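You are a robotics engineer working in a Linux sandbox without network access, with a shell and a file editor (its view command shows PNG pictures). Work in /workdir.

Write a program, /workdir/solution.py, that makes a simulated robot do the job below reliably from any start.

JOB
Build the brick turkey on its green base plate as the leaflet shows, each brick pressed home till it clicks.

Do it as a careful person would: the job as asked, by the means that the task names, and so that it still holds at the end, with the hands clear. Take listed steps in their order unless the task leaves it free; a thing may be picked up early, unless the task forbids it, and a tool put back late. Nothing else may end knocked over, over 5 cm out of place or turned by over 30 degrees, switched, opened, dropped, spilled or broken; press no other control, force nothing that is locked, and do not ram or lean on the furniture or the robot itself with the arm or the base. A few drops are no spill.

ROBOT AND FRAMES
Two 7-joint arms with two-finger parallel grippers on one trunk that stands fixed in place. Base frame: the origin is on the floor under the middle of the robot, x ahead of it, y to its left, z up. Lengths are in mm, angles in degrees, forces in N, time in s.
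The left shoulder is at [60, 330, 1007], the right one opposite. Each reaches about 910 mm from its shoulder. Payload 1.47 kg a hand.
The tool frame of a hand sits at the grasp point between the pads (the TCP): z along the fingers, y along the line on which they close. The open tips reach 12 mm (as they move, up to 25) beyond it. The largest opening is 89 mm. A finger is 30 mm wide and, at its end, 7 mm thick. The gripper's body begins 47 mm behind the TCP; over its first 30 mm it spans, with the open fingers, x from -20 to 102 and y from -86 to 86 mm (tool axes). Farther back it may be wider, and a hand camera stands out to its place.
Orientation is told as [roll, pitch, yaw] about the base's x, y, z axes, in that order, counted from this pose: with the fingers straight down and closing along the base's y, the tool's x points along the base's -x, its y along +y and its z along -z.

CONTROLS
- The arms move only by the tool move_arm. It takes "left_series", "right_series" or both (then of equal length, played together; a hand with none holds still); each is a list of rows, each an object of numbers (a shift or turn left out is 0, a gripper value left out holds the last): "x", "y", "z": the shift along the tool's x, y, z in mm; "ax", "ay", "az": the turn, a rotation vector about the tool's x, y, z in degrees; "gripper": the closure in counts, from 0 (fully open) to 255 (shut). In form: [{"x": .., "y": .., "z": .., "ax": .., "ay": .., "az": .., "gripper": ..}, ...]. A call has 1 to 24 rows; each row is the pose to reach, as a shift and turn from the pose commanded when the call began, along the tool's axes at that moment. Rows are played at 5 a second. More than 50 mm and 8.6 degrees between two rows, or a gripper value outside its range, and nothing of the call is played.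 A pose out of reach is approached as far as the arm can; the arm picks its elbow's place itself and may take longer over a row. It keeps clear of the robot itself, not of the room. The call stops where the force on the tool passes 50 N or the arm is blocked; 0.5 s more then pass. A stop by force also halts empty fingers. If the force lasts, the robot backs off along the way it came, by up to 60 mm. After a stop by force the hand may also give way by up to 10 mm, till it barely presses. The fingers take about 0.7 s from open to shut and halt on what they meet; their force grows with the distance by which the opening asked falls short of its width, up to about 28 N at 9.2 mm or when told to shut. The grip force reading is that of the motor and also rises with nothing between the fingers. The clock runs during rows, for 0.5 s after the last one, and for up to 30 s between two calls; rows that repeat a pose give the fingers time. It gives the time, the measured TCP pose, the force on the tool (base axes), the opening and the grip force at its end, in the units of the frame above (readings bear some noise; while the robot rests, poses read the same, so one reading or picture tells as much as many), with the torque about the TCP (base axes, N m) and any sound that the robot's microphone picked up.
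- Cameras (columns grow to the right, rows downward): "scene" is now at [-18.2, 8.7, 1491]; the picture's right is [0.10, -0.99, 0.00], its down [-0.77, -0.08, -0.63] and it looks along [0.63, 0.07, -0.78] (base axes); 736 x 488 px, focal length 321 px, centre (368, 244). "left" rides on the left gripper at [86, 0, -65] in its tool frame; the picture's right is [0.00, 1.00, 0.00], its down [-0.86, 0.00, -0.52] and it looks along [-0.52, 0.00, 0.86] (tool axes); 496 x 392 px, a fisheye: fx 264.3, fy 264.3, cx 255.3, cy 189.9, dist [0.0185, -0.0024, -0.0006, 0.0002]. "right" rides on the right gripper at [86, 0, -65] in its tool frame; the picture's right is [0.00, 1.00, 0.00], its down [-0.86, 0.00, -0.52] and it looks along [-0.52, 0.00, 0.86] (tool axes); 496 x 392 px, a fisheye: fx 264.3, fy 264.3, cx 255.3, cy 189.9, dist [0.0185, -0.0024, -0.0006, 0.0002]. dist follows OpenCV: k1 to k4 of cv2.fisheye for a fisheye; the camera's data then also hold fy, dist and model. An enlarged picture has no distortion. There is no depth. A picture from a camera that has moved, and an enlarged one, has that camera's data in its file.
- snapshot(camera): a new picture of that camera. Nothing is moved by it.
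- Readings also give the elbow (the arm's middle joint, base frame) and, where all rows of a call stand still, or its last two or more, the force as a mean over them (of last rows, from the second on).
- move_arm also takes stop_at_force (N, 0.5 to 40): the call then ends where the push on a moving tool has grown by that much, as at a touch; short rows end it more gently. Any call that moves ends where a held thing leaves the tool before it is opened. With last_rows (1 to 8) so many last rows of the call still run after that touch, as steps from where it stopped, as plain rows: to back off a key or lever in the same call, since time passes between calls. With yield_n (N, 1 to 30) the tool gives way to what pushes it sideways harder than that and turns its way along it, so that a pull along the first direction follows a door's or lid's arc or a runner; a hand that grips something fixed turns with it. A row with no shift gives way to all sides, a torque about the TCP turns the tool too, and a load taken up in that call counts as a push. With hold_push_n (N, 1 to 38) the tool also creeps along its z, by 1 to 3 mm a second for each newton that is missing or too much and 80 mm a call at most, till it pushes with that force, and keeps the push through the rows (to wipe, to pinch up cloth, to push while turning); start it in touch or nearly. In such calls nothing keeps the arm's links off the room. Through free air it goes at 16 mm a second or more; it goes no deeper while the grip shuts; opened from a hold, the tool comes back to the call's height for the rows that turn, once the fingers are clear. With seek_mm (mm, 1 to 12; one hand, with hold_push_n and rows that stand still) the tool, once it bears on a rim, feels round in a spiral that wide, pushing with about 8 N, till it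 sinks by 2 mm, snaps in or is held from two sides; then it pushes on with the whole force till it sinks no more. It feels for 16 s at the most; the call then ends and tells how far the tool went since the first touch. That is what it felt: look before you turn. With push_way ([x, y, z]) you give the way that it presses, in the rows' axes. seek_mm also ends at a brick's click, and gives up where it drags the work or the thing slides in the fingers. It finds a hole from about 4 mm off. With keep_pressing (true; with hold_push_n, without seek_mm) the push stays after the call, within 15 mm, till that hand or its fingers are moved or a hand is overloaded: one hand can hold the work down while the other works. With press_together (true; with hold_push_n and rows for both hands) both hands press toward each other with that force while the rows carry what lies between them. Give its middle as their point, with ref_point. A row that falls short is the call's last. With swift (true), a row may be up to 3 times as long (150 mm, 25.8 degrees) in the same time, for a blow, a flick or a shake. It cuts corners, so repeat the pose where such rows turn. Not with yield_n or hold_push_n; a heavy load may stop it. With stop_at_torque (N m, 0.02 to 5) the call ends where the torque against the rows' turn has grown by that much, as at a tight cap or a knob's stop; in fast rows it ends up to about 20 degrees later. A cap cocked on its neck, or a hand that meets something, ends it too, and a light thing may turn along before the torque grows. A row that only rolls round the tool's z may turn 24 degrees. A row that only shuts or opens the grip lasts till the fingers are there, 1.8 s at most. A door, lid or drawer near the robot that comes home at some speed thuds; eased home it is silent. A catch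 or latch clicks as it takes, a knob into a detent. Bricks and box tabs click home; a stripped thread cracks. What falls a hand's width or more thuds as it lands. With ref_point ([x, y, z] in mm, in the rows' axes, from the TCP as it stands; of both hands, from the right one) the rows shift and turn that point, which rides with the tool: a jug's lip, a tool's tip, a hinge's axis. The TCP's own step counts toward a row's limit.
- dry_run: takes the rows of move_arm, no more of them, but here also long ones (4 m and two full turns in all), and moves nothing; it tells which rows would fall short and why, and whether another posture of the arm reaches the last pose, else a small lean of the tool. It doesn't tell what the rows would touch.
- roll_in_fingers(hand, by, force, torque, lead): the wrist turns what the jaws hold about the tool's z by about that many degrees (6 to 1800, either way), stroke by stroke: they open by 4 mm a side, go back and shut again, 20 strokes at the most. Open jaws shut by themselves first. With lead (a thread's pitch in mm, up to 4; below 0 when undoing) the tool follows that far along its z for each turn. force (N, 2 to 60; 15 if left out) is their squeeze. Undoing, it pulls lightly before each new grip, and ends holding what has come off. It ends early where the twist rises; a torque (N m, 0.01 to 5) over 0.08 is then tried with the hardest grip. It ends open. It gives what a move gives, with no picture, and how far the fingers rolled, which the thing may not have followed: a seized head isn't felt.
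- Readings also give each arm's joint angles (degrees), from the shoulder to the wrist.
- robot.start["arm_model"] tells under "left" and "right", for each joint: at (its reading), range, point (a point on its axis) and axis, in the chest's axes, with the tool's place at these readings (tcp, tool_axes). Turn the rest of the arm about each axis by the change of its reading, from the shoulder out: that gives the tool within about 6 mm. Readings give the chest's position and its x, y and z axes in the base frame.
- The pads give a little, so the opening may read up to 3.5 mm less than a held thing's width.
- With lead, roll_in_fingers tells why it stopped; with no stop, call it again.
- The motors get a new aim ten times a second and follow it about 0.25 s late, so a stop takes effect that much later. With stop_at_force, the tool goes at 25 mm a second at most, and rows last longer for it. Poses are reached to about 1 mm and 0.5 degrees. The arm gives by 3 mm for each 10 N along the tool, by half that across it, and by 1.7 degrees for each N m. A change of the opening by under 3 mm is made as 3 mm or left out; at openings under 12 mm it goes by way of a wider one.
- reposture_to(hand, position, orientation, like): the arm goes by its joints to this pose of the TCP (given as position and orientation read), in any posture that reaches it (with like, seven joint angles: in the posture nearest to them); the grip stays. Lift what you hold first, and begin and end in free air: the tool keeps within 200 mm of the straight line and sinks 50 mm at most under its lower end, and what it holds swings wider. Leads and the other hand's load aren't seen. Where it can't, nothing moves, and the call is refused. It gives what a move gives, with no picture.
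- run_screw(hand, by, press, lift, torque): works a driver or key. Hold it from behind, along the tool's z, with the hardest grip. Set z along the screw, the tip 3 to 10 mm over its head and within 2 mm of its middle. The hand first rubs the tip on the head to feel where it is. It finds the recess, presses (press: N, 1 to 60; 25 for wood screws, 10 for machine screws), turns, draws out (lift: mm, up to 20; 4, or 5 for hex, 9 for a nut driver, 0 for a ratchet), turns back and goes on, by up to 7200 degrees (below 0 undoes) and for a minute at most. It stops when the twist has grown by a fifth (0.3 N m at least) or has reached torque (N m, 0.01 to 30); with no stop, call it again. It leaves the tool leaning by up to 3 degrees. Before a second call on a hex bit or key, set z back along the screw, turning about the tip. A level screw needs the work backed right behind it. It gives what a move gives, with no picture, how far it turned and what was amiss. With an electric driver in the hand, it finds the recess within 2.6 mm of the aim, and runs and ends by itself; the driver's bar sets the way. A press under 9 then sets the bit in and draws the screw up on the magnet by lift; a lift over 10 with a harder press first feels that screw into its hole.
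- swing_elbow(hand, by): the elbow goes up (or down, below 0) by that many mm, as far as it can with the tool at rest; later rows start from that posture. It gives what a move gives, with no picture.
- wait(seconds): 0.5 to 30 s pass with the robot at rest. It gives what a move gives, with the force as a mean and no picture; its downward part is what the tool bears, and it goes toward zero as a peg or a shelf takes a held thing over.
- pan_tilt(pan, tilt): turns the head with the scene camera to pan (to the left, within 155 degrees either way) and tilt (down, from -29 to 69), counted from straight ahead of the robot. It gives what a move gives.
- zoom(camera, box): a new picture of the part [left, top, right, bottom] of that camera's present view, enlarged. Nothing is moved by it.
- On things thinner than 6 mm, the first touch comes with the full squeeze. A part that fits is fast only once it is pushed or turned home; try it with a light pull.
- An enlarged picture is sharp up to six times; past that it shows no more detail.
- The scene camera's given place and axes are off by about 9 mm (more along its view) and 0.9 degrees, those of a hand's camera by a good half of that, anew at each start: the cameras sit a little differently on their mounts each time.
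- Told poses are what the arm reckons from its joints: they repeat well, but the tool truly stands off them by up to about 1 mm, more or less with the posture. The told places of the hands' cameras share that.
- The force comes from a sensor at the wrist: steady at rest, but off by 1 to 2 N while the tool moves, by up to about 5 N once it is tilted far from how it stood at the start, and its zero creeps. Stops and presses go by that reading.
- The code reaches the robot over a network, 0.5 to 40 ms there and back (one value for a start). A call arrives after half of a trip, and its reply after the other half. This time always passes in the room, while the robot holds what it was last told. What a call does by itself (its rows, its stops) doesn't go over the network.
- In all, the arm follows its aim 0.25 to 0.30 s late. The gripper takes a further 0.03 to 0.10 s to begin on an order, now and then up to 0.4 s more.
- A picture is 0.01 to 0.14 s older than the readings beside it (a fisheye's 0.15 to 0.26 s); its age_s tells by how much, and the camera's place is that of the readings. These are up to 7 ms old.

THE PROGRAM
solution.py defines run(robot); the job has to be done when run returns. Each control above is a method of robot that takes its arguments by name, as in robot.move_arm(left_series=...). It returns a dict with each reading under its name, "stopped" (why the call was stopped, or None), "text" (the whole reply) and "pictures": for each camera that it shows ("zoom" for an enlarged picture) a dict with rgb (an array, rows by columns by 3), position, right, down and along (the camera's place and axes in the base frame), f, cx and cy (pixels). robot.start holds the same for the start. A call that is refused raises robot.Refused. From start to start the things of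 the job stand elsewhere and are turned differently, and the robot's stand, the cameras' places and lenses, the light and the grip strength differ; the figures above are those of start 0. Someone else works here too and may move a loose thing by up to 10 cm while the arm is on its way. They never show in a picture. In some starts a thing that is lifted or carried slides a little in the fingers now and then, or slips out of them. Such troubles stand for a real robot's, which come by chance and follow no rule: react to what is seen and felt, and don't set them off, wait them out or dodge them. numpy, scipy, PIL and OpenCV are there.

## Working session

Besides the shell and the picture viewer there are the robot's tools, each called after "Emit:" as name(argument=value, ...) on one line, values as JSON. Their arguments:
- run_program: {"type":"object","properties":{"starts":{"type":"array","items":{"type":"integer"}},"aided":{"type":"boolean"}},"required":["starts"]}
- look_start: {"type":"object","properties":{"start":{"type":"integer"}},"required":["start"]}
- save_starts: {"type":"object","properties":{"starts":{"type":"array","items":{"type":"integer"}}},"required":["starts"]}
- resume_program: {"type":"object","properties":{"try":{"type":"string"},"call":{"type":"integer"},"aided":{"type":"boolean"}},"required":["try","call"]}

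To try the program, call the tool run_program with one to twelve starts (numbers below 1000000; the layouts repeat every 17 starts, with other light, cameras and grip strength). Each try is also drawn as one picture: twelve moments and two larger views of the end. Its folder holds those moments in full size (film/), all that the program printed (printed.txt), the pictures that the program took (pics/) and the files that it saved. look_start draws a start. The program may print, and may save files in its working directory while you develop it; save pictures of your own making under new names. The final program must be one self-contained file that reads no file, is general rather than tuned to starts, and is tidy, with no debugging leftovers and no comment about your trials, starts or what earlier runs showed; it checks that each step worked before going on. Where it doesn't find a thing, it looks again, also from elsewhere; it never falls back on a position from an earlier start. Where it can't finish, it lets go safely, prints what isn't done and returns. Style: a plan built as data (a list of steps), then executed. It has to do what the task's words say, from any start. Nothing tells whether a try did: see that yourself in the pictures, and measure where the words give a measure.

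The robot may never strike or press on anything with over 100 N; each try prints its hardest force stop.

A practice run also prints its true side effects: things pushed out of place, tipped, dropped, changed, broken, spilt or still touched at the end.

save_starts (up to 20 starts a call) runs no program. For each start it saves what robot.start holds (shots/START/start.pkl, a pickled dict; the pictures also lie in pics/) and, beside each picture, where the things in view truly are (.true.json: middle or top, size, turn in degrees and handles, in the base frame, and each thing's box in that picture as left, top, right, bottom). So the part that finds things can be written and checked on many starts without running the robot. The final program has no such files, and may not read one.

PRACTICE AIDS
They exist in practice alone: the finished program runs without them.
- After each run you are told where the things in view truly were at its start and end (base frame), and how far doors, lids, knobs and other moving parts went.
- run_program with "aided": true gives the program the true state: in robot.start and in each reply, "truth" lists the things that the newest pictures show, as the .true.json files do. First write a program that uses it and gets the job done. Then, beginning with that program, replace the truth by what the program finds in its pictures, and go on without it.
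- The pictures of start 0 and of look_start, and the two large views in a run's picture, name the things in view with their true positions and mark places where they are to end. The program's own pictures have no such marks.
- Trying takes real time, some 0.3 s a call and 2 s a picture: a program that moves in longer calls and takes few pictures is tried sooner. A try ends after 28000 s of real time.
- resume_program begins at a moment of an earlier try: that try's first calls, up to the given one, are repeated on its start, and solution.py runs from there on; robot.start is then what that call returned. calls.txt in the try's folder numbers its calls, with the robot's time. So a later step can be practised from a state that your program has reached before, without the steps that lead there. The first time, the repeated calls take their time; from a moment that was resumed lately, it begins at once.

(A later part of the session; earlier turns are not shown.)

```bash
cd /workdir; cat src/00_head.py src/10_geometry.py src/20_kinds.py src/25_plan.py src/30_view.py
```

```text
"""Builds the brick turkey of the leaflet on its green base plate.

Lengths are in mm, angles in degrees, forces in N, and poses are 4 x 4 matrices in the base frame.
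"""
from collections import Counter
from contextlib import suppress
from dataclasses import dataclass
from functools import cache, cached_property
from itertools import product

import cv2
import numpy as np
from numpy.linalg import inv, norm
from scipy.linalg import eigvalsh
from scipy.optimize import least_squares
from scipy.spatial import ConvexHull
from scipy.spatial.distance import cdist
from scipy.spatial.transform import Rotation

PITCH, PLAY = 16.0, 0.3
BRICK_H, PLATE_H, SLOPE_LIP = 19.2, 6.4, 6.8
STUD_H, STUD_R, HOLE_R = 4.15, 4.6, 2.9
WALL, TUBE_R = 3.0, 6.55
TABLE_GUESS, MAT_THICKNESS = 750.0, 8.0
UP = np.array([0.0, 0.0, 1.0])


# ---------------------------------------------------------------- poses

def pose(position=(0, 0, 0), yaw=0.0, tilt=(0, 0, 0)):
    """A 4 x 4 pose: turned by yaw about z, then by the rotation vector tilt (degrees)."""
    matrix = np.eye(4)
    turn = Rotation.from_rotvec(tilt, degrees=True) * Rotation.from_euler("z", yaw, degrees=True)
    matrix[:3, :3] = turn.as_matrix()
    matrix[:3, 3] = position
    return matrix


def apply(frame, points):
    return np.asarray(points) @ frame[:3, :3].T + frame[:3, 3]


def nudged(frame, change):
    """The frame shifted by change[:3] and turned about its origin by change[3:], in outer axes."""
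    result = pose(tilt=change[3:]) @ frame
    result[:3, 3] = frame[:3, 3] + change[:3]
    return result


def raised(frame, height):
    return pose((0, 0, height)) @ frame


def difference(frame, reference):
    """The change that nudges reference into frame."""
    turn = Rotation.from_matrix(frame[:3, :3] @ reference[:3, :3].T).as_rotvec(degrees=True)
    return np.r_[frame[:3, 3] - reference[:3, 3], turn]


def yaw_of(frame):
    return np.degrees(np.arctan2(frame[1, 0] - frame[0, 1], frame[0, 0] + frame[1, 1]))


def tilt_of(frame):
    return np.degrees(np.arccos(np.clip(frame[2, 2], -1, 1)))


def levelled(frame, height):
    return pose((*frame[:2, 3], height), yaw_of(frame))


def wrapped(angle):
    return (angle + 180) % 360 - 180


def heading(angle):
    return np.array([np.cos(np.radians(angle)), np.sin(np.radians(angle))])


# ---------------------------------------------------------------- shapes

class Solid:
    """A convex body."""

    def __init__(self, corners):
        self.corners = np.array(corners, float)
        self.planes = np.unique(ConvexHull(self.corners).equations.round(6), axis=0)

    @classmethod
    def box(cls, xs, ys, zs):
        return cls(list(product(xs, ys, zs)))

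    def distance(self, points):
        """About how far the points lie outside; negative inside."""
        return (points @ self.planes[:, :3].T + self.planes[:, 3]).max(axis=1)

    def hides(self, points, eye):
        """Whether the sight lines from the points to the eye pass through the body."""
        start = points @ self.planes[:, :3].T + self.planes[:, 3] + 0.15
        rate = (eye - points) @ self.planes[:, :3].T
        crossing = -start / np.where(abs(rate) < 1e-9, 1e-9, rate)
        enter = np.where(rate < 0, crossing, 0).max(axis=1).clip(0)
        leave = np.where(rate >= 0, crossing, 1).min(axis=1)
        return enter < leave


class Kind:
    """A kind of brick. Its origin is the middle of its underside, x runs along its length,
    and a slope falls toward +x."""

    def __init__(self, name, colour, length, width, height, form="box"):
        self.name, self.colour, self.height, self.form = name, colour, height, form
        self.half = np.array([length, width]) * PITCH / 2 - PLAY
        self.radius = self.half[0] if form == "round" else float(np.hypot(*self.half))
        self.period = 360 if form == "slope" else 90 if length == width else 180
        cells = [(np.arange(n) - (n - 1) / 2) * PITCH for n in (length, width)]
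        self.studs = np.array([c for c in product(*cells) if form != "slope" or c[0] < 0])
        x, y = self.half
        if form == "round":
            outline = [(*(x * heading(a)), 0) for a in range(0, 360, 10)]
            depth = (0, 0, height)
        else:
            roof = [(x, SLOPE_LIP), (0, height)] if form == "slope" else [(x, height)]
            outline = [(a, -y, b) for a, b in [(-x, height), (-x, 0), (x, 0)] + roof]
            depth = (0, 2 * y, 0)
        outline, depth = np.array(outline, float), np.array(depth, float)
        self.body = Solid(np.r_[outline, outline + depth])
        tops = [(*(stud + STUD_R * heading(a)), height + STUD_H) for stud in self.studs for a in range(0, 360, 90)]
        points = np.r_[self.body.corners, tops]
        self.hull = points[ConvexHull(points).vertices]
        edges = self._body_edges(outline, depth)
        rims = self._rims(self.studs, height + STUD_H, UP, STUD_R, HOLE_R)
        tubes = product(*[(row[1:] + row[:-1]) / 2 for row in cells])
        underside = self._rims(tubes, 0, -UP, TUBE_R, STUD_R)
        underside += [(point * np.r_[1 - WALL / self.half, 0], *rest) for point, *rest in edges if point[2] == 0]
        self.points, self.tangents, *self.faces = np.array(edges + rims + underside).transpose(1, 0, 2)
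        self.detail = np.arange(len(self.points)) >= len(edges)
        self.surface = self.points[:len(edges + rims)]

    @staticmethod
    def _body_edges(outline, depth):
        """Points along the edges of a prism, each with its direction and its two faces' normals."""
        axis = depth / norm(depth)
        sides = np.roll(outline, -1, axis=0) - outline
        normals = np.cross(sides, axis) / norm(sides, axis=1)[:, None]
        normals *= np.sign(normals[0] @ (outline[0] - outline.mean(axis=0)))
        edges = []
        for i, (corner, side, normal) in enumerate(zip(outline, sides, normals)):
            for start, line, other in ((corner, side, -axis), (corner + depth, side, axis),
                                       (corner, depth, normals[i - 1])):
                count = max(1, round(norm(line) / 2))
                edges += [(start + line * (k + 0.5) / count, line / norm(line), normal, other)
                          for k in range(count)]
        return edges

    @staticmethod
    def _rims(centres, level, normal, outer, inner):
        """The same for the ends of hollow studs or tubes."""
        rims = []
        for centre, (radius, facing, count) in product(centres, ((outer, 1, 12), (inner, -1, 8))):
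            for angle in np.arange(count) * 360 / count:
                out = np.r_[heading(angle), 0]
                rims.append((np.r_[centre, level] + radius * out, np.cross(UP, out), normal, facing * out))
        return rims

    def distinct(self, tilts):
        """Those of the tilts that no symmetry of the brick turns into one another. A round brick
        may have rolled on from there."""
        tilts = [t for t in tilts if np.degrees(np.arctan2(t[1], t[0])).round() % 360 < self.period]
        rolls = (22, 45, 67) if self.form == "round" else ()
        return tilts + [apply(pose(yaw=roll), t) for t, roll in product(tilts, rolls) if 45 < norm(t) < 180]

    def facing(self, eye):
        """Which edge points show as an edge from this eye: creases that face it, and outlines.
        Studs and tubes don't, at a grazing angle."""
        sight = eye - self.points
        a, b = ((sight * normal).sum(axis=1) > 0 for normal in self.faces)
        crease = (self.faces[0] * self.faces[1]).sum(axis=1) < 0.9
        return np.where(crease, a | b, a ^ b) & ~(self.detail & (abs(sight[:, 2]) < 0.3 * norm(sight, axis=1)))

    def hides(self, points, eye):
        hidden = self.body.hides(points, eye)
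        for level in (self.height + STUD_H, self.height + STUD_H / 2):
            share = (level - points[:, 2]) / (eye[2] - points[:, 2])
            through = points[:, :2] + share[:, None] * (eye[:2] - points[:, :2])
            near = cdist(through, self.studs).min(axis=1) < STUD_R + 0.3
            hidden |= near & (share > 1e-3) & (share < 1)
        return hidden


BASE = Kind("green base plate", "green", 8, 6, PLATE_H)
ORANGE_PLATE = Kind("orange 2x4 plate", "orange", 4, 2, PLATE_H)
ORANGE_4 = Kind("orange 2x4 brick", "orange", 4, 2, BRICK_H)
BROWN_4 = Kind("brown 2x4 brick", "brown", 4, 2, BRICK_H)
BROWN_2 = Kind("brown 2x2 brick", "brown", 2, 2, BRICK_H)
RED_3 = Kind("red 2x3 brick", "red", 3, 2, BRICK_H)
RED_2 = Kind("red 2x2 brick", "red", 2, 2, BRICK_H)
YELLOW_4 = Kind("yellow 2x4 brick", "yellow", 4, 2, BRICK_H)
YELLOW_SLOPE = Kind("yellow sloped brick", "yellow", 2, 2, BRICK_H, "slope")
YELLOW_PLATE = Kind("yellow 2x3 plate", "yellow", 3, 2, PLATE_H)
BLACK_ROUND = Kind("black round brick", "black", 2, 2, BRICK_H, "round")


# ---------------------------------------------------------------- the plan

@dataclass(frozen=True)
class Step:
    """One brick of the leaflet. The base plate's x runs along its length and its y toward the tail."""
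    number: int                     # the leaflet's step
    kind: Kind
    centre: tuple                   # in studs from the middle of the plate
    level: float                    # of its underside, above the plate
    turn: float = 0
    hand_turns: tuple = (0, 180)    # the ways that the hand may stand over the plate
    hand_shift: tuple = (0, 0)      # off the brick's middle: over its support, and clear of its neighbours
    away: tuple = (0, 0)            # the side on which it comes down clear of its neighbours
    force: float = 28.0             # less where it would lever the tail off, or a thin plate would slide

    @property
    def place(self):
        return pose((*(PITCH * np.array(self.centre)), BASE.height + self.level), self.turn)

    def __str__(self):
        return f"step {self.number} ({self.kind.name})"


FRONT = (90,)
PLAN = [
    Step(2, ORANGE_PLATE, (0, -2), 0),
    Step(3, BROWN_4, (0, 0), 0, hand_turns=FRONT, away=(0, 1)),
    Step(3, BROWN_4, (0, 2), 0, hand_turns=(90, 270), away=(0, 1)),
    Step(4, RED_3, (-1.5, 2), BRICK_H, hand_shift=(5, 0)),
    Step(4, RED_3, (1.5, 2), BRICK_H, hand_shift=(-5, 0), away=(1, 0)),
    Step(5, BROWN_4, (0, 0), BRICK_H, hand_turns=FRONT, hand_shift=(0, -3), away=(0, -1)),
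    Step(6, ORANGE_4, (-2, 2), 2 * BRICK_H, hand_shift=(6, 0)),
    Step(6, ORANGE_4, (2, 2), 2 * BRICK_H, hand_shift=(-6, 0), away=(1, 0)),
    Step(7, YELLOW_4, (0, 2), 3 * BRICK_H),
    Step(7, YELLOW_SLOPE, (-3, 2), 3 * BRICK_H, turn=180, hand_shift=(-2, 0), away=(-1, 0), force=19),
    Step(7, YELLOW_SLOPE, (3, 2), 3 * BRICK_H, hand_shift=(2, 0), away=(1, 0), force=19),
    Step(8, RED_2, (0, 0), 2 * BRICK_H, hand_turns=FRONT, hand_shift=(0, -5), away=(0, -1)),
    Step(9, YELLOW_PLATE, (0, -0.5), 3 * BRICK_H, turn=90, hand_turns=FRONT, hand_shift=(0, 6), away=(0, -1),
         force=17),
    Step(10, BROWN_2, (0, 0), 3 * BRICK_H + PLATE_H, hand_turns=FRONT, hand_shift=(0, -3), away=(0, -1)),
    Step(11, BLACK_ROUND, (0, 0), 4 * BRICK_H + PLATE_H, hand_turns=FRONT),
]


# ---------------------------------------------------------------- pictures

EDGE_CONTRAST = 0.025


def camera_frame(picture):
    """The camera's told pose: x to the right, y down and z ahead."""
    frame = pose(picture["position"])
    axes = np.c_[picture["right"], picture["down"], picture["along"]]
    frame[:3, :3] = Rotation.from_matrix(axes).as_matrix()
    return frame


class View:
    """An undistorted picture with its camera, whose told pose is put right by correction."""

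    def __init__(self, picture, correction=np.eye(4)):
        self.told = camera_frame(picture)
        self.frame = self.told @ correction
        self.focal = picture["f"]
        self.centre = np.array([picture["cx"], picture["cy"]]) - 0.5
        self.rgb = picture["rgb"].astype(np.float32)
        self.size = np.array(self.rgb.shape[1::-1])
        smooth = cv2.GaussianBlur(self.rgb, (0, 0), 0.7)
        self.slopes = [cv2.Sobel(smooth, cv2.CV_32F, *d, scale=1 / 8) for d in ((1, 0), (0, 1))]
        self.level = cv2.GaussianBlur(norm(self.rgb, axis=2), (0, 0), 4) + 25

    @property
    def eye(self):
        return self.frame[:3, 3]

    def project(self, points, frame=None):
        local = apply(inv(self.frame if frame is None else frame), points)
        return self.centre + self.focal * local[..., :2] / np.maximum(local[..., 2:], 1)

    def contains(self, pixels, margin=3):
        return ((pixels > margin) & (pixels < self.size - 1 - margin)).all(axis=-1)

    def scale(self, point):
        """Pixels to the mm at this point."""
        return self.focal / max(1, (point - self.eye) @ self.frame[:3, 2])

    def edges_across(self, pixels, normals, reach):
        """The edges that lines through the pixels cross: their offsets and their strengths (0..1)."""
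        steps = np.arange(-np.ceil(reach) - 1, np.ceil(reach) + 2)
        line = (pixels[:, None] + steps[:, None] * normals[:, None]).astype(np.float32)
        dx, dy = (cv2.remap(slope, line, None, cv2.INTER_LINEAR) for slope in self.slopes)
        nx, ny = normals.T[:, :, None, None]
        across, along = norm(dx * nx + dy * ny, axis=2), norm(dx * ny - dy * nx, axis=2)
        before, here, after = across[:, :-2], across[:, 1:-1], across[:, 2:]
        peak = (here > before) & (here >= after)
        offsets = steps[1:-1] + peak * 0.5 * (after - before) / np.maximum(2 * here - before - after, 1e-6)
        level = cv2.remap(self.level, pixels[:, None].astype(np.float32), None, cv2.INTER_LINEAR,
                          borderMode=cv2.BORDER_REPLICATE)
        contrast = (peak * (here - 1.5 * along[:, 1:-1]).clip(0) / level) ** 2
        return offsets, contrast / (contrast + EDGE_CONTRAST ** 2)


def hidden_by(shapes, points, eye):
    """Which points lie behind one of the shapes, each a (shape, pose)."""
    hidden = np.zeros(len(points), bool)
    for shape, place in shapes:
        back = inv(place)
        hidden |= shape.hides(apply(back, points), apply(back, eye))
    return hidden


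class Outline:
    """The edges that a view should show of a rigid group of parts, each a (kind, pose in the group)."""

    def __init__(self, view, parts, frame, blinds=()):
        """blinds are (shape, pose in the base frame) of other things that may be in the way."""
        self.view = view
        columns = []
        for kind, place in parts:
            facing = kind.facing(apply(inv(frame @ place), view.eye))
            columns.append((apply(place, kind.points[facing]), kind.tangents[facing] @ place[:3, :3].T,
                            kind.detail[facing]))
        columns = [np.concatenate(column) for column in zip(*columns)]
        points = apply(frame, columns[0])
        in_front = ~hidden_by([(kind, frame @ place) for kind, place in parts], points, view.eye)
        exposed = in_front & ~hidden_by(blinds, points, view.eye)
        shown = exposed & view.contains(view.project(points))
        self.in_view = shown.sum() > max(0.9 * exposed.sum(), 0.5 * in_front.sum())
        self.points, self.tangents, self.detail = (column[shown] for column in columns)

    def match(self, frame, blur, which=slice(None)):
        """For each point: its pixel and normal, the offset of the picture's edge, and a weight."""
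        points = self.points[which]
        pixels = self.view.project(apply(frame, points))
        ahead = self.view.project(apply(frame, points + 0.1 * self.tangents[which])) - pixels
        normals = ahead[:, ::-1] * [1, -1] / np.maximum(norm(ahead, axis=1), 1e-9)[:, None]
        offsets, strengths = self.view.edges_across(pixels, normals, 2.5 * blur)
        chances = strengths * np.exp(-0.5 * (offsets / blur) ** 2)
        total = chances.sum(axis=1)
        return pixels, normals, (chances * offsets).sum(axis=1) / (total + 1e-9), total / (total + 0.25)

    def fit(self, frame, prior, spread, blurs):
        """Draws the pose onto the picture's edges, from coarse to fine (blurs, in mm), while it
        is held to the prior with the given spread in each of its six coordinates."""
        scale = self.view.scale(frame[:3, 3])
        stiffness = np.diag(1 / np.square(spread))
        for blur in blurs:
            which = ~self.detail if blur > 1.3 else np.ones(len(self.points), bool)
            if which.sum() < 8:
                continue
            blur = max(blur * scale, 0.7)
            for _ in range(3):
                pixels, normals, offsets, weights = self.match(frame, blur, which)
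                moved = (self.view.project(apply(nudged(frame, 0.01 * d), self.points[which]))
                         for d in np.eye(6))
                rates = np.array([((m - pixels) * normals).sum(axis=1) / 0.01 for m in moved]).T
                weighted = rates.T * weights / blur ** 2
                pull = weighted @ offsets + stiffness @ difference(prior, frame)
                frame = nudged(frame, np.linalg.solve(weighted @ rates + stiffness, pull))
        return frame

    def support(self, frame, which=slice(None)):
        """The share of the edges that the picture bears out. It is little more than that in the
        worst direction, so that a few parallel lines don't pass for a brick."""
        if len(self.points[which]) < 8:
            return 0.0
        blur = max(0.3 * self.view.scale(frame[:3, 3]), 0.7)
        _, normals, _, weights = self.match(frame, blur, which)
        worst = eigvalsh((normals.T * weights) @ normals, normals.T @ normals + 1e-6 * np.eye(2))[0]
        return float(min(weights.mean(), worst + 0.15) / 0.8)
```

```bash
cd /workdir; cat src/40_find.py src/45_bench.py
```

```text
# ---------------------------------------------------------------- finding things

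# Ranges of hue, saturation and brightness, with the mat taken as white.
COLOURS = {
    "green": ((100, 170), (0.35, 1.0), (0.15, 2.0)),
    "red": ((-15, 12), (0.55, 1.0), (0.20, 2.0)),
    "orange": ((13, 31), (0.73, 1.0), (0.33, 2.0)),
    "yellow": ((32, 55), (0.68, 1.0), (0.33, 2.0)),
    "brown": ((5, 36), (0.16, 0.73), (0.10, 0.52)),
    "black": ((-60, 300), (0.00, 0.33), (0.00, 0.3)),
    "white": ((-60, 300), (0.00, 0.13), (0.62, 2.0)),
}
SURELY_SEEN, CLEARLY_SEEN, FAIRLY_SEEN, BARELY_SEEN = 0.85, 0.68, 0.64, 0.52
COARSE, MEDIUM, FINE = (3, 2, 1.4), (1, 0.6), (0.4, 0.3)


def corners_of(parts, frame):
    return np.concatenate([apply(frame @ place, kind.hull) for kind, place in parts])


class Sighting:
    """A group of parts fitted to a view, starting from a guess that is good to a few mm."""

    def __init__(self, view, parts, guess, spread, blinds=()):
        self.view, self.parts = view, parts
        outline = Outline(view, parts, guess, blinds)
        fits = [outline.fit(guess, guess, spread, blurs) for blurs in (COARSE + MEDIUM, MEDIUM)]
        rough = max(fits, key=outline.support)
        self.outline = Outline(view, parts, rough, blinds)
        self.frame = self.outline.fit(rough, guess, spread, FINE)
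        self.support = self.outline.support(self.frame)
        self.body_support = self.outline.support(self.frame, ~self.outline.detail)

    @property
    def evidence(self):
        """Grows with the length of the edges that the picture bears out, less those it doesn't."""
        return len(self.outline.points) * (self.support - 0.5)

    @property
    def corners(self):
        return corners_of(self.parts, self.frame)

    def steadied(self, expected, tilt_limit, height_limit=0.0):
        """The pose fitted anew with the expected tilt and height, as far as they lie within these
        limits of what was seen: a picture tells them less well than the rest."""
        change = difference(self.frame, expected)
        if norm(change[3:5]) > tilt_limit:
            return self.frame
        free = np.array([1, 1, abs(change[2]) > height_limit, 0, 0, 1])
        guess = nudged(expected, change * free)
        return self.outline.fit(guess, guess, np.where(free, 3, 0.03), MEDIUM + FINE)


class Chart:
    """A view redrawn from above, at one cell to the mm, on the level plane through centre."""

    def __init__(self, view, centre, reach):
        self.view, self.level = view, centre[2]
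        self.corner = centre[:2] - reach
        self.places = np.mgrid[:2 * reach[0] + 1, :2 * reach[1] + 1].transpose(1, 2, 0) + self.corner
        pixels = view.project(np.insert(self.places, 2, self.level, axis=2)).astype(np.float32)
        self.seen = view.contains(pixels)
        smooth = cv2.GaussianBlur(view.rgb, (0, 0), 0.5 * max(1, view.scale(centre)))
        self.rgb = cv2.remap(smooth, pixels, None, cv2.INTER_LINEAR, borderMode=cv2.BORDER_REPLICATE)

    @cached_property
    def edges(self):
        """For each of eight directions, how strong an edge runs that way at or beside each cell."""
        dx, dy = np.gradient(self.rgb, axis=(0, 1))
        level = cv2.GaussianBlur(norm(self.rgb, axis=2), (0, 0), 3) + 25
        layers = []
        for tx, ty in (heading(22.5 * i).astype(np.float32) for i in range(8)):
            across, along = norm(dx * ty - dy * tx, axis=2), norm(dx * tx + dy * ty, axis=2)
            contrast = ((across - 1.5 * along).clip(0) / level) ** 2
            strength = self.seen * contrast / (contrast + (2 * EDGE_CONTRAST) ** 2)
            layers.append(cv2.GaussianBlur(cv2.dilate(strength, np.ones((2, 2))), (0, 0), 0.7))
        return np.array(layers)

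    @cached_property
    def hsv(self):
        pixels = self.rgb[self.seen]
        white = np.median(pixels[pixels[:, 2] >= np.percentile(pixels[:, 2], 88)], axis=0)
        hsv = cv2.cvtColor(self.rgb / white, cv2.COLOR_RGB2HSV)
        hsv[..., 0] = (hsv[..., 0] + 60) % 360 - 60
        return hsv

    def coloured(self, colour):
        low, high = np.transpose(COLOURS[colour])
        return self.seen & ((self.hsv >= low) & (self.hsv <= high)).all(axis=2)

    def covered(self, points, margin=0):
        """The cells behind the convex hull of the points, and within margin of it."""
        mask = np.zeros(self.seen.shape, np.uint8)
        hull = cv2.convexHull(self.cells(points)[:, ::-1].round().astype(np.int32))
        cv2.fillConvexPoly(mask, hull, 1)
        if margin:
            cv2.polylines(mask, [hull], True, 1, 2 * margin)
        return mask > 0

    def cells(self, points):
        """Where the points appear on the chart."""
        eye = self.view.eye
        return eye[:2] + (self.level - eye[2]) / (points[:, 2:] - eye[2]) * (points[:, :2] - eye[:2]) - self.corner

    def search(self, parts, frames, shifts, blinds=(), count=3):
        """Tries each frame at each shift, and gives the poses whose edges match best."""
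        results = []
        for frame in frames:
            outline = Outline(self.view, parts, frame, blinds)
            pick = slice(None, None, 1 + len(outline.points) // 400)
            points, tangents = outline.points[pick], outline.tangents[pick]
            if len(points) < 20:
                continue
            cells = self.cells(apply(frame, points))
            ahead = self.cells(apply(frame, points + tangents)) - cells
            direction = np.round(np.arctan2(ahead[:, 1], ahead[:, 0]) * 8 / np.pi).astype(int) % 8
            at = (np.round(cells).astype(int) + shifts[:, None]).clip(0, np.array(self.seen.shape) - 1)
            scores = self.edges[direction, at[..., 0], at[..., 1]].mean(axis=1)
            results.append((scores.max(), pose((*shifts[scores.argmax()], 0)) @ frame))
        return [frame for _, frame in sorted(results, key=lambda result: -result[0])[:count]]


def turned(frame, turns):
    return [nudged(frame, np.array([0, 0, 0, 0, 0, turn])) for turn in turns]


def disc(radius):
    return np.array([s for s in product(range(-radius, radius + 1, 2), repeat=2) if np.hypot(*s) <= radius])


def spot(view, parts, guesses, radius, spread, blinds=()):
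    """The best sighting of the parts within radius of one of the guesses, or None."""
    size = int(radius + parts[0][0].radius + 45)
    chart = Chart(view, apply(guesses[0], (0, 0, parts[0][0].height)), (size, size))
    frames = guesses[:1] + chart.search(parts, guesses, disc(radius), blinds)
    best = max((Sighting(view, parts, frame, spread, blinds) for frame in frames), key=lambda s: s.support)
    return best if min(best.support, best.body_support) > BARELY_SEEN else None


def calibrate(sightings, frame, frame_spread, camera_spread):
    """The correction of a camera's told pose, and the pose of one thing, that agree best with
    its sightings of that thing. Also gives the mean misfit in pixels."""
    seen = []
    for sighting in sightings:
        view, outline = sighting.view, sighting.outline
        pixels, normals, offsets, weights = outline.match(sighting.frame, max(0.7, 0.3 * view.scale(frame[:3, 3])))
        seen.append((view, outline.points, pixels + normals * offsets[:, None], normals * np.sqrt(weights)[:, None]))

    def misfits(x):
        correction, placed = nudged(np.eye(4), x[:6]), nudged(frame, x[6:])
        return np.concatenate([((view.project(apply(placed, points), view.told @ correction) - pixels)
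                                * normals).sum(axis=1) for view, points, pixels, normals in seen])

    spread = np.r_[camera_spread, frame_spread]
    x = least_squares(lambda x: np.r_[misfits(x * spread) / 5, x], np.zeros(12)).x * spread
    return nudged(np.eye(4), x[:6]), nudged(frame, x[6:]), float(abs(misfits(x)).mean())


def share(mask, width):
    """How much of the square round each cell is set."""
    return cv2.blur(mask.astype(np.float32), (width, width))


def largest_patch(mask):
    count, labels, stats, _ = cv2.connectedComponentsWithStats((share(mask, 7) > 0.7).astype(np.uint8))
    return labels == 1 + stats[1:, cv2.CC_STAT_AREA].argmax() if count > 1 else np.zeros_like(mask)


def resting(kind, place, yaw, tilt):
    """The pose of a brick that is tilted and turned so, and rests on the place."""
    frame = pose(yaw=yaw) @ pose(tilt=tilt)
    corners = apply(frame, kind.hull)
    frame[:3, 3] = place - np.r_[apply(frame, (0, 0, kind.height / 2))[:2], corners[:, 2].min()]
    return frame


UPRIGHT = [(0, 0, 0)]
LEANING = [(*(18 * heading(angle)), 0) for angle in range(0, 360, 90)]
TUMBLED = [(*(tilt * heading(angle)), 0) for tilt in (55, 90, 132) for angle in range(0, 360, 90)] + [(180, 0, 0)]


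def identify(chart, kinds, tilts, place, shifts, blinds):
    """Sightings of bricks of these kinds, with these tilts, near the place."""
    sightings = []
    for kind in kinds:
        parts, yaws = [(kind, np.eye(4))], range(0, kind.period if tilts is UPRIGHT else 360, 10)
        frames = [resting(kind, place, yaw, tilt) for yaw, tilt in product(yaws, kind.distinct(tilts))]
        sightings += [Sighting(chart.view, parts, frame, (8, 8, 4, 8, 8, 10), blinds)
                      for frame in chart.search(parts, frames, shifts, blinds)]
    return [sighting for sighting in sightings if sighting.outline.in_view]


def find_bricks(chart, kinds, tilts, level, free, blinds):
    """Sightings of loose bricks at the patches of their colours on the free cells of the chart."""
    found = []
    for colour in COLOURS:
        candidates = [kind for kind in kinds if kind.colour == colour]
        left = chart.coloured(colour) & free
        while candidates and (filled := share(left, 23)).max() > 0.5:
            peak = np.array(np.unravel_index(filled.argmax(), filled.shape))
            shifts = np.argwhere(filled[::2, ::2] > 0.35) * 2 - peak
            place = np.r_[peak + chart.corner, level]
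            sightings = identify(chart, candidates, tilts, place, shifts[norm(shifts, axis=1) < 32], blinds)
            for sighting in sightings:
                inside, rim = chart.covered(sighting.corners), chart.covered(sighting.corners, 6)
                spill = left[rim & ~chart.covered(sighting.corners, 1)].mean()
                sighting.support -= 0.3 * max(0, spill - 0.1) + 0.3 * max(0, 0.5 - left[inside].mean())
            left &= norm(chart.places - place[:2], axis=2) > 22
            best = max(sightings, key=lambda sighting: sighting.evidence, default=None)
            if best and best.support > BARELY_SEEN:
                found.append(best)
                left &= ~chart.covered(best.corners, 4)
    return found


# ---------------------------------------------------------------- what lies where

LEAFLET_LEAN = 0.45
TOUCH_DEPTH = 3.0


@dataclass(eq=False)
class Brick:
    kind: Kind
    frame: np.ndarray

    @property
    def centre(self):
        return apply(self.frame, (0, 0, self.kind.height / 2))

    @property
    def corners(self):
        return apply(self.frame, self.kind.hull)

    @property
    def bottom(self):
        return self.corners[:, 2].min()


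class Bench:
    """What is known of the table: the mat, the model on it, the loose bricks and other things."""

    def __init__(self):
        self.level = TABLE_GUESS
        self.mat = None
        self.base = None
        self.built = [(BASE, np.eye(4))]
        self.loose = []
        self.mirages = []
        self.doubtful = []
        self.hints = []
        self.clutter = np.zeros((0, 3))

    @property
    def top(self):
        return self.level + corners_of(self.built, np.eye(4))[:, 2].max()

    def model_blinds(self):
        return [(kind, self.base @ place) for kind, place in self.built]

    def on_model(self, brick):
        """Whether the brick lies on the model or right beside it."""
        points = apply(inv(self.base) @ brick.frame, brick.kind.surface)
        return (abs(points[:, :2]) < BASE.half + 8).all(axis=1).any()

    def collides(self, brick):
        """Whether a brick in this pose would be inside the model or another brick."""
        core = brick.centre + 0.5 * (brick.corners - brick.centre)
        parts = self.model_blinds() + [(other.kind, other.frame) for other in self.loose]
        return any(kind.body.distance(apply(inv(frame), core)).min() < 0 for kind, frame in parts)

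    def inside_mat(self, place):
        """How far the place lies inside the mat's edge."""
        return cv2.pointPolygonTest(self.mat, tuple(map(float, place[:2])), True)

    def places(self, margin, spacing):
        """A grid of places on the mat, this far inside its edge."""
        grid = self.mat.mean(axis=0) + spacing * np.mgrid[-50:51, -50:51].reshape(2, -1).T
        return grid[[self.inside_mat(place) > margin for place in grid]]

    def room(self, hand, opening, ignore=None, floor=0.0):
        """The least gap between the gripper in this pose and the things round it. What lies below
        the floor's height may be touched."""
        parts = [(b.kind, b.frame) for b in self.loose if b is not ignore] + self.model_blinds()
        points = [apply(frame, kind.surface) for kind, frame in parts if norm(frame[:2, 3] - hand[:2, 3]) < 220]
        if not points:
            return np.inf
        points = np.concatenate(points)
        local = apply(inv(hand), points - np.outer(points[:, 2] < floor, TOUCH_DEPTH * UP))
        return min(solid.distance(local).min() for solid in hand_solids(round(opening)))

    def room_to_clutter(self, hand, opening=50):
        """The same for the things behind the mat."""
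        local = apply(inv(hand), self.clutter[norm(self.clutter[:, :2] - hand[:2, 3], axis=1) < 200])
        return min(solid.distance(local).min(initial=np.inf) for solid in hand_solids(round(opening)))

    def room_below(self, hand, opening):
        """The same for the mat and the table."""
        corners = apply(hand, np.concatenate([solid.corners for solid in hand_solids(round(opening))]))
        low = corners[corners[:, 2] < self.level + 10]
        return min((c[2] - self.level + MAT_THICKNESS * (self.inside_mat(c) < -3) for c in low), default=np.inf)

    def leeway(self, hand, opening, brick):
        """The least of these gaps for a gripper that takes the brick, and may touch what that lies on."""
        return min(self.room(hand, opening, brick, brick.bottom + 1), self.room_to_clutter(hand, opening) - 1,
                   self.room_below(hand, opening) + TOUCH_DEPTH)

    def cruise(self, place):
        """A height that is well above everything at this place."""
        nearness = 1 if self.base is None else np.clip((230 - norm(place - self.base[:2, 3])) / 80, 0, 1)
        return self.level + 48 + nearness * max(0, self.top - self.level - 34)

    def find_mat(self, view):
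        """Takes the mat's outline from a wide view, and gives the place where most green is."""
        chart = Chart(view, np.array([600.0, 0.0, self.level]), (400, 800))
        mat = chart.places[largest_patch(chart.coloured("white"))].astype(np.float32)
        if len(mat) < 20000:
            raise Setback("the mat isn't in view")
        self.mat = cv2.boxPoints(cv2.minAreaRect(mat))
        near = chart.covered(np.insert(self.mat, 2, self.level, axis=1), 20)
        green = chart.coloured("green") & near
        peak = chart.places.reshape(-1, 2)[share(green, 151).argmax()]
        green &= norm(chart.places - peak, axis=2) < 130
        if green.sum() < 200:
            raise Setback("the base plate isn't in view")
        return np.r_[(chart.places[green].min(axis=0) + chart.places[green].max(axis=0)) / 2, self.level]

    def find_model(self, view, near):
        guesses = turned(pose(near), range(0, 180 if len(self.built) == 1 else 360, 6))
        if self.base is not None and norm(self.base[:3, 3] - near) < 60:
            guesses.insert(0, self.base)
        sighting = spot(view, self.built, guesses, 50, (10, 10, 15, 1, 1, 10))
        if sighting is None:
            raise Setback("the base plate isn't in view")
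        self.place_model(sighting.frame)
        return sighting

    def place_model(self, frame):
        """While the plate is bare, its front is chosen as the long side away from the robot."""
        self.base = frame @ pose(yaw=180) if len(self.built) == 1 and frame[0, 1] > 0 else frame

    def find_clutter(self, chart):
        """The cells beside and behind the mat that show big things: white ones, or finely patterned."""
        pattern = np.minimum(*(share(chart.edges[i] > 0.3, 25) for i in (0, 4))) > 0.08
        things = pattern | (share(chart.coloured("white"), 9) > 0.8)
        things &= chart.places[..., 0] > self.mat[:, 0].mean()
        things &= ~chart.covered(np.insert(self.mat, 2, self.level, axis=1), 12)
        _, labels, stats, _ = cv2.connectedComponentsWithStats(things.astype(np.uint8))
        return things & (stats[labels, cv2.CC_STAT_AREA] > 5000)

    def walls(self, chart, things):
        """Points on the outside of those things: the white leaflet leans back, the rest stands upright."""
        rim = things & (share(things, 3) < 1) & (chart.places.sum(axis=2).round() % 4 == 0)
        leaning = share(chart.coloured("white") & things, 61)[rim] > 0.05
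        feet = np.insert(chart.places[rim], 2, self.level, axis=1)
        return np.concatenate([feet + height * (UP + np.outer(leaning, (LEAFLET_LEAN, 0, 0)))
                               for height in range(0, 200, 25)])

    def hidden(self, brick, eye):
        """Whether the brick lies on the model, or partly behind it as seen from this eye."""
        return self.on_model(brick) or hidden_by(self.model_blinds()[1:], brick.corners, eye).any()

    def find_loose(self, charts, wanted):
        """Finds the wanted bricks (a list of kinds): the upright ones first, then those that aren't.
        Bricks that the model hides are taken to lie where they were. A new one that seems to lie
        beside or behind it may as well lie on top of it, and is doubtful, like one that is poorly seen.
        Glare can take a brick's colour, so studded patches that are left over are kept as hints."""
        clutter = [self.find_clutter(chart) for chart in charts]
        self.clutter = np.concatenate([self.walls(chart, things) for chart, things in zip(charts, clutter)])
        kept = [brick for brick in self.loose if self.hidden(brick, charts[0].view.eye)]
        wanted = Counter(wanted) - Counter(brick.kind for brick in kept)
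        found, sure = [], []
        for tilts in (UPRIGHT, LEANING, TUMBLED):
            missing = wanted - Counter(sighting.parts[0][0] for sighting in sure)
            for chart, things in zip(charts, clutter):
                free = self.free_cells(chart, things, sure + kept, 200)
                found += find_bricks(chart, missing, tilts, self.level - 3, free, self.model_blinds())
            chosen = self.choose([sighting for sighting in found if not self.is_mirage(sighting)], wanted)
            sure = [sighting for sighting in chosen if sighting.support > CLEARLY_SEEN
                    and not self.hidden(self.rested(sighting), sighting.view.eye)]
        self.loose = kept + [self.rested(sighting) for sighting in sure]
        self.doubtful = [self.rested(sighting) for sighting in chosen if sighting not in sure]
        self.hints = []
        for chart, things in zip(charts, clutter):
            free = self.free_cells(chart, things, sure + kept + [Brick(BASE, self.base)], 30)
            studded = np.min([share(free & (edges > 0.3), 23) for edges in chart.edges[::2]], axis=0)
            if studded.max() > 0.1:
                self.hints.append(chart.places.reshape(-1, 2)[studded.argmax()])

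    def free_cells(self, chart, things, bricks, margin):
        """The cells within margin of the mat that show none of the big things, those bricks or the built ones."""
        free = chart.covered(np.insert(self.mat, 2, self.level, axis=1), margin) & (share(things, 15) < 0.1)
        free &= chart.seen & (chart.places[..., 0] > self.mat[:, 0].min() - 45)
        for brick in bricks + [Brick(*part) for part in self.model_blinds()[1:]]:
            free &= ~chart.covered(brick.corners, 3)
        return free

    def is_mirage(self, sighting):
        """Whether the sighting is too weak to be believed at a place where such a brick wasn't found."""
        seen = Brick(sighting.parts[0][0], sighting.frame)
        return sighting.support < SURELY_SEEN and any(
            brick.kind is seen.kind and norm(brick.centre - seen.centre) < 20 for brick in self.mirages)

    @staticmethod
    def choose(sightings, wanted):
        """The best sightings: one for a place, and no more of a kind than are wanted."""
        chosen, missing = [], Counter(wanted)
        for sighting in sorted(sightings, key=lambda sighting: -sighting.evidence):
            kind, middle = sighting.parts[0][0], sighting.corners.mean(axis=0)
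            if missing[kind] > 0 and all(norm((middle - s.corners.mean(axis=0))[:2]) > 24 for s in chosen):
                missing[kind] -= 1
                chosen.append(sighting)
        return chosen

    def rested(self, sighting):
        """The brick of a sighting from afar, slid along the line of sight until it rests on something."""
        brick = Brick(sighting.parts[0][0], sighting.frame)
        on_mat = self.inside_mat(brick.centre) > (0 if tilt_of(brick.frame) < 6 else brick.kind.radius)
        gap = brick.bottom - (self.level if on_mat else self.level - MAT_THICKNESS + 1)
        if abs(gap) < 20:
            sight = brick.centre - sighting.view.eye
            brick.frame = pose(-gap * sight / sight[2]) @ brick.frame
        return brick

    def find_stray(self, view, place, kinds, blinds):
        """Looks round the place for one more brick of these kinds, on the mat or on top of the model."""
        rests = {(frame[2, 3] + kind.height + STUD_H).round() for kind, frame in self.model_blinds()}
        found = []
        for tilts in (UPRIGHT, LEANING, TUMBLED):
            for level in [self.level - 3, *rests]:
                chart = Chart(view, np.r_[place, level + 11], (170, 170))
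                free = chart.seen.copy()
                if level > self.level:
                    free &= (abs(apply(inv(self.base), np.insert(chart.places, 2, level, axis=2))[..., :2])
                             < BASE.half + 20).all(axis=2)
                for brick in self.loose:
                    free &= ~chart.covered(brick.corners, 3)
                found += [s for s in find_bricks(chart, kinds, tilts, level, free, blinds + self.model_blinds())
                          if not (self.is_mirage(s) or self.collides(Brick(s.parts[0][0], s.frame)))]
            best = max(found, key=lambda sighting: sighting.evidence, default=None)
            if best and best.support > CLEARLY_SEEN:
                self.loose.append(Brick(best.parts[0][0], best.frame))
                return

    def reconsider(self, view, brick, blinds):
        """Tries all ways in which the brick could lie at its place. Returns whether one is clearly seen."""
        chart = Chart(view, brick.centre, (100, 100))
        place = np.r_[brick.centre[:2], max(self.level - 3, brick.bottom)]
        found = [sighting for tilts in (UPRIGHT, LEANING, TUMBLED)
                 for sighting in identify(chart, [brick.kind], tilts, place, disc(24), blinds)]
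        best = max(found, key=lambda sighting: sighting.support, default=None)
        if seen := best is not None and best.support > CLEARLY_SEEN:
            self.dismiss(brick)
            self.loose.append(Brick(brick.kind, best.frame))
        return seen

    def dismiss(self, brick):
        """Takes the brick for a mirage."""
        self.loose.remove(brick)
        self.mirages.append(brick)
```

```bash
cd /workdir; cat src/50_arm.py src/55_grips.py
```

```text
# ---------------------------------------------------------------- the arms

SHOULDER = np.array([60.0, 330.0, 1007.0])
ARM_LENGTH, WRIST_OFFSET, HAND_LENGTH = 648.0, 76.0, 247.0
TWIST_LIMIT = 162.0
PARK, PARK_YAW, PARK_JOINTS = (260.0, 500.0, 1000.0), 120.0, [-40, -45, 0, 147, 0, 78, -100]
MAX_OPENING, FINGER_WIDTH = 89.0, 30.0
ARM_STIFFNESS, PRESS_SLANT = 1.25, 0.22
ROW_SHIFT, ROW_TURN, ROWS_PER_CALL = 44.0, 8.0, 20
TOOL_AXES = np.diag([-1.0, 1.0, -1.0, 1.0])


class Setback(Exception):
    """Something didn't go as meant, so the step has to begin anew."""


def tip_length(opening):
    """How far the fingertips reach beyond the TCP."""
    return np.interp(opening, (0, 19, 31, 40, 50, 65, 75, 89), (24.2, 24.9, 24.6, 24.1, 22.8, 19.7, 17.1, 11.9))


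@cache
def hand_solids(opening):
    """The gripper's shape in the hand frame: camera and body, fingers, knuckles."""
    tip, pad = -tip_length(opening), opening / 2
    finger = [(pad, tip), (pad + 7, tip), (pad + 11, tip + 36), (pad, tip + 36)]
    knuckle = [(pad, tip + 36), (pad + 20, tip + 36), (pad + 42, tip + 55), (pad + 42, 120), (0, 120)]
    return [Solid.box((-105, 20), (-42, 42), (47, 300)), Solid.box((-50, 50), (-50, 50), (77, 300))] + [
        Solid([(x, side * y, z) for x in (-half, half) for y, z in shape])
        for shape, half in ((finger, FINGER_WIDTH / 2), (knuckle, 20)) for side in (1, -1)]


def line(start, goal, step=ROW_SHIFT):
    """The rows of a straight move."""
    change = difference(goal, start)
    count = int(np.ceil(max(norm(change[:3]) / step, norm(change[3:]) / ROW_TURN, 0.5)))
    return [nudged(start, change * (i + 1) / count) for i in range(count)]


def zoom(robot, camera, lens, frame, points):
    """An enlarged picture of the part of the camera's view that holds the points."""
    local = apply(inv(frame), points)
    aside = norm(local[:, :2], axis=1, keepdims=True) + 1e-9
    angle = np.arctan2(aside, local[:, 2:])
    spread = angle if lens.get("model") == "fisheye" else np.tan(angle.clip(0, 1.4))
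    pixels = [lens["cx"], lens["cy"]] + lens["f"] * spread * local[:, :2] / aside
    size = np.array(lens["rgb"].shape[1::-1])
    low, high = pixels.min(axis=0).clip(0, size - 40), pixels.max(axis=0).clip(40, size)
    return robot.zoom(camera=camera, box=[float(v) for v in (*low, *high)])["pictures"]["zoom"]


class Arm:
    """One arm. Its hand frame sits at the TCP, with z up along the fingers, y along the line on
    which they close, and the camera on the -x side."""

    def __init__(self, robot, side, bench):
        self.robot, self.side, self.bench, self.readings = robot, side, bench, robot.start
        self.sign = 1 if side == "left" else -1
        self.shoulder = SHOULDER * [1, self.sign, 1]
        self.lens = robot.start["pictures"][side]
        self.mount = inv(self.hand) @ camera_frame(self.lens)
        self.correction = np.eye(4)
        self.calibrated = self.parked = False
        self.aim, self.held = self.hand, None
        self.heard = set()

    def read(self, name):
        return self.readings[f"{self.side}_{name}"]

    @property
    def hand(self):
        frame = pose(self.read("position"))
        frame[:3, :3] = Rotation.from_euler("xyz", self.read("orientation"), degrees=True).as_matrix()
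        return frame

    @property
    def inward(self):
        """The level direction from the hand toward the shoulder."""
        return np.r_[-heading(self.polar(self.aim)[1]), 0]

    def polar(self, hand):
        """A pose as seen from the shoulder: radius, azimuth, height, the wrist's twist from the
        middle of its range, and the lean as a rotation vector."""
        out = hand[:2, 3] - self.shoulder[:2]
        azimuth, yaw = np.degrees(np.arctan2(out[1], out[0])), yaw_of(hand)
        lean = difference(hand, pose(yaw=yaw))[3:]
        return np.r_[norm(out), azimuth, hand[2, 3], wrapped(yaw - azimuth - 180), lean]

    def from_polar(self, values):
        radius, azimuth, height, twist, *lean = values
        return pose((*(self.shoulder[:2] + radius * heading(azimuth)), height), azimuth + twist + 180, lean)

    def slack(self, hand):
        """How much farther than this pose the arm could stretch."""
        wrist = apply(hand, (0, 0, HAND_LENGTH)) - self.shoulder
        along = wrist @ hand[:3, 2]
        return ARM_LENGTH - np.hypot(along, norm(wrist - along * hand[:3, 2]) - WRIST_OFFSET)

    def radius(self, place):
        return norm(np.asarray(place)[..., :2] - self.shoulder[:2], axis=-1)

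    def reaches(self, hand):
        """A hand that leans far has to point away from the shoulder, and not be close to it."""
        slack, twist = self.slack(hand), abs(self.polar(hand)[3])
        return slack > 3 and twist < TWIST_LIMIT and (tilt_of(hand) < 35 or twist < 45 and slack < 330)

    def note(self, readings, aim):
        """Takes in a reply, and keeps track of the commanded pose, from which rows are counted.
        The arm reaches that pose only roughly, so the readings correct it only bit by bit."""
        self.readings = readings
        self.heard |= {sound for sound in ("click", "pop") if sound in str(readings.get("heard"))}
        miss = difference(self.hand, aim)
        pushing, astray = norm(self.read("ft_force")) > 5, norm(miss[:3]) > 2.5 or norm(miss[3:]) > 1.3
        self.aim = nudged(aim, miss * (0 if pushing else 1 if astray else 0.2))

    def play(self, poses, opening=None, **options):
        """Moves the hand through the poses. Returns why it stopped early or fell short, if it did."""
        self.parked = False
        grip = {} if opening is None else {"gripper": round(255 * (1 - opening / MAX_OPENING))}
        for first in range(0, len(poses), ROWS_PER_CALL):
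            batch, back = poses[first:][:ROWS_PER_CALL], TOOL_AXES @ inv(self.aim)
            changes = [difference(back @ goal @ TOOL_AXES, np.eye(4)) for goal in batch]
            rows = [dict(zip(("x", "y", "z", "ax", "ay", "az"), map(float, c)), **grip) for c in changes]
            self.readings = self.robot.move_arm(**{f"{self.side}_series": rows}, **options)
            if stopped := self.readings["stopped"]:
                way, made = difference(batch[-1], self.aim), difference(self.hand, self.aim)
                self.note(self.readings, nudged(self.aim, way * (made[:3] @ way[:3]) / (way[:3] @ way[:3] + 1e-6)))
                return stopped
            self.note(self.readings, batch[-1])
            if norm(difference(self.aim, batch[-1])[:3]) > 12:
                return "the arm fell short"
        return None

    def follow(self, poses, opening=None):
        """Like play, where nothing should be in the way."""
        if stopped := self.play(poses, opening):
            raise Setback(stopped)

    def move(self, goal, opening=None):
        self.follow(line(self.aim, goal), opening)

    def feel(self, goal, force=5.0, step=4.0):
        """Moves slowly toward the goal. Returns whether the hand met something on the way."""
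        return bool(self.play(line(self.aim, goal, step), stop_at_force=force))

    def press(self, force):
        """Pushes down till the force is reached, slanting toward the shoulder, since the arm
        gives way outward."""
        way = (PRESS_SLANT * self.inward - UP) * (force / ARM_STIFFNESS + 8)
        if not self.play([pose(way * (i + 1) / ROWS_PER_CALL) @ self.aim for i in range(ROWS_PER_CALL)],
                         stop_at_force=force):
            self.move(self.hand)

    def settle(self, goal, tolerances, point=(0, 0, 0)):
        """Comes down on the goal afresh until that point of the hand is within the tolerances
        (sideways, in height) of its place, since the arm doesn't make steps under a mm."""
        for _ in range(5):
            miss = apply(goal, point) - apply(self.hand, point)
            if norm(miss[:2]) < tolerances[0] and abs(miss[2]) < tolerances[1]:
                return
            self.follow([raised(goal, 4), goal])

    def grip(self, opening):
        self.follow([self.hand], opening)
        return self.read("width")

    def carried(self, hand):
        """The held brick, with the hand in this pose."""
        return Brick(self.held.kind, hand @ self.held.frame)

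    def let_go(self, play):
        """Opens the fingers by this much, and gives the brick that they held."""
        brick, self.held = self.carried(self.hand), None
        self.bench.loose.append(brick)
        self.grip(min(self.read("width") + play, MAX_OPENING))
        return brick

    def lifted(self, hand):
        """The pose, raised if need be, so that the fingers and what they hold clear everything."""
        lowest = min(hand[2, 3] - 34, self.carried(hand).bottom if self.held else np.inf)
        return raised(hand, max(0, self.bench.cruise(hand[:2, 3]) - lowest))

    def travel(self, goal, opening=None):
        """Goes round the shoulder to the goal, over what lies on the table and short of what stands behind."""
        start, end = self.polar(self.aim), self.polar(goal)
        wrist = self.sign * self.read("joint angles")[6]
        start[3] = wrist + wrapped(start[3] - wrist)
        change = end - start
        shift = norm([change[0], np.radians(change[1]) * max(start[0], end[0]), change[2]])
        turn = np.hypot(change[1] + change[3], norm(change[4:]))
        if shift < 15 and turn < 15:
            return self.move(goal, opening)
        poses = [self.aim]
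        for part in np.linspace(0, 1, 2 + int(max(shift / ROW_SHIFT, turn / ROW_TURN))):
            values = start + part * change
            while 0 < part < 1 and self.bench.room_to_clutter(self.from_polar(values)) < 15:
                values[0] -= 10
            while self.slack(way := self.lifted(self.from_polar(values))) < 2 and values[0] > 500:
                values[0] -= 3
            if part > 0:
                poses += line(poses[-1], way, ROW_SHIFT + 2)
            elif way[2, 3] > poses[-1][2, 3] + 3:
                poses += line(poses[-1], way) + [way]
        if poses[-1][2, 3] > goal[2, 3] + 1:
            poses += [poses[-1]] + line(poses[-1], goal)
        self.follow(poses[1:], opening)

    def park(self):
        """Takes the arm out of the way, and its elbow back up."""
        if self.parked:
            return
        position, yaw = np.array(PARK) * [1, self.sign, 1], PARK_YAW * self.sign
        self.travel(pose(position, yaw))
        if abs(self.read("joint angles")[2]) > 15:
            with suppress(self.robot.Refused):
                self.note(self.robot.reposture_to(hand=self.side, position=position.tolist(),
                                                  orientation=[0, 0, yaw], like=PARK_JOINTS), pose(position, yaw))
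        self.parked = True

    def look(self, points):
        self.note(self.robot.wait(seconds=0.5), self.aim)
        frame = self.hand @ self.mount @ self.correction
        return View(zoom(self.robot, self.side, self.lens, frame, points), self.correction)

    def blinds(self):
        """The parts of the gripper that can get in the camera's way."""
        return [(solid, self.hand) for solid in hand_solids(round(self.read("width")))[2:]]


# ---------------------------------------------------------------- grips

TIP_HEIGHT, PLATE_TIP_HEIGHT = 7.5, 1.7
LOOK_HEIGHT = 45.0
LEAN_BACK, LEAN_OUT, LEAN_FAR_OUT = -20, 55, 72


@dataclass
class Grip:
    """A way to hold a brick: the hand's pose in the brick's frame, and the width between the pads."""
    frame: np.ndarray
    width: float
    lean_limit: float = LEAN_OUT

    @property
    def tilt(self):
        """The brick's tilt when it is set down: none, unless the hand would have to lean too far,
        or holds it by its top and bottom."""
        axis, fingers = self.frame[:3, 1], self.frame[:3, 2]
        if abs(axis[2]) > 0.9:
            return 90 * np.cross(fingers, UP)
        lean = wrapped(np.degrees(np.arctan2(np.cross(UP, fingers) @ axis, fingers[2])) - 30) + 30
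        return axis * (np.clip(lean, LEAN_BACK, self.lean_limit) - lean)


def falls_back(kind, tilt):
    """Whether a brick that is let go on an edge, with this tilt, falls away from upright."""
    if norm(tilt) < 5:
        return False
    corners = apply(pose(tilt=tilt), kind.hull - UP * kind.height / 2)
    return corners[corners[:, 2].argmin()] @ np.cross(tilt, UP) / norm(tilt) < 1.5


@dataclass
class Way:
    """A way to take a brick. frame is the brick's pose, or one that looks the same."""
    cost: float
    arm: Arm
    brick: Brick
    frame: np.ndarray
    grip: Grip
    opening: float


def grips_for(step):
    """The grips with which the step's brick can be put in its place."""
    kind, grips = step.kind, []
    shift = apply(pose(yaw=-step.turn), (*step.hand_shift, 0))[:2]
    height = TIP_HEIGHT if kind.height >= BRICK_H else PLATE_TIP_HEIGHT
    for turn in np.subtract(step.hand_turns, step.turn):
        width = 2 * kind.half[int(turn % 180 == 0)]
        grips.append(Grip(pose((*shift, height + tip_length(width)), turn), width))
    return grips


def grips_to_move(brick):
    """Grips that will do to carry a brick elsewhere, however it lies, each with a cost."""
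    kind, (x, y, z), up = brick.kind, brick.frame[:3, :3].T, brick.frame[2, :3]
    spans = [(x, 2 * kind.half[0]), (y, 2 * kind.half[1])]
    if kind.form == "round":
        spans = [(axis, 2 * kind.radius) for axis in ([np.cross(z, UP)] if abs(z[2]) < 0.8 else [x, y, x + y, x - y])]
    spans.append((z, kind.height + STUD_H))
    up = np.sign(up) * (abs(up) == abs(up).max())
    bottom, top = np.percentile(brick.corners[:, 2], (0, 100))
    leans, shifts, rises = (0, -11, 11, -20, 20, -28, 28), (0, -7, 7, -13, 13), range(0, 13, 3)
    for (axis, width), sign, lean, shift, rise in product(spans, (1, -1), leans, shifts, rises):
        across = sign * axis / norm(axis)
        if abs(across[2]) > 0.45:
            continue
        ahead = np.cross(across, UP) / norm(np.cross(across, UP))
        tips = pose(brick.centre + STUD_H / 2 * z + shift * ahead)
        tips[:3, :3] = np.c_[ahead, across, np.cross(ahead, across)] @ pose(tilt=(0, lean, 0))[:3, :3]
        tips[2, 3] = max(bottom + 1 + abs(tips[2, :2]) @ (15, width / 2 + 7), top - 35) + rise
        tips = inv(brick.frame) @ tips
        by_lip = kind.form == "slope" and axis is x and up[2] > 0
        overlap = (SLOPE_LIP if by_lip else (kind.body.corners @ up).max()) - tips[:3, 3] @ up
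        if overlap > 2:
            grip = Grip(tips @ pose(tip_length(width) * UP), width)
            cost = shift ** 2 + 5 * (abs(lean) + abs(rise - 6)) + 150 * max(0, 5 - overlap) + 15 * max(0, 10 - overlap)
            if falls_back(kind, grip.tilt):
                grip.lean_limit, cost = LEAN_FAR_OUT, cost + 400
            yield grip, cost + 10 * norm(grip.tilt) + 1000 * falls_back(kind, grip.tilt)


def symmetries(brick):
    return [brick.frame @ pose(yaw=turn) for turn in range(0, 360, brick.kind.period)]
```

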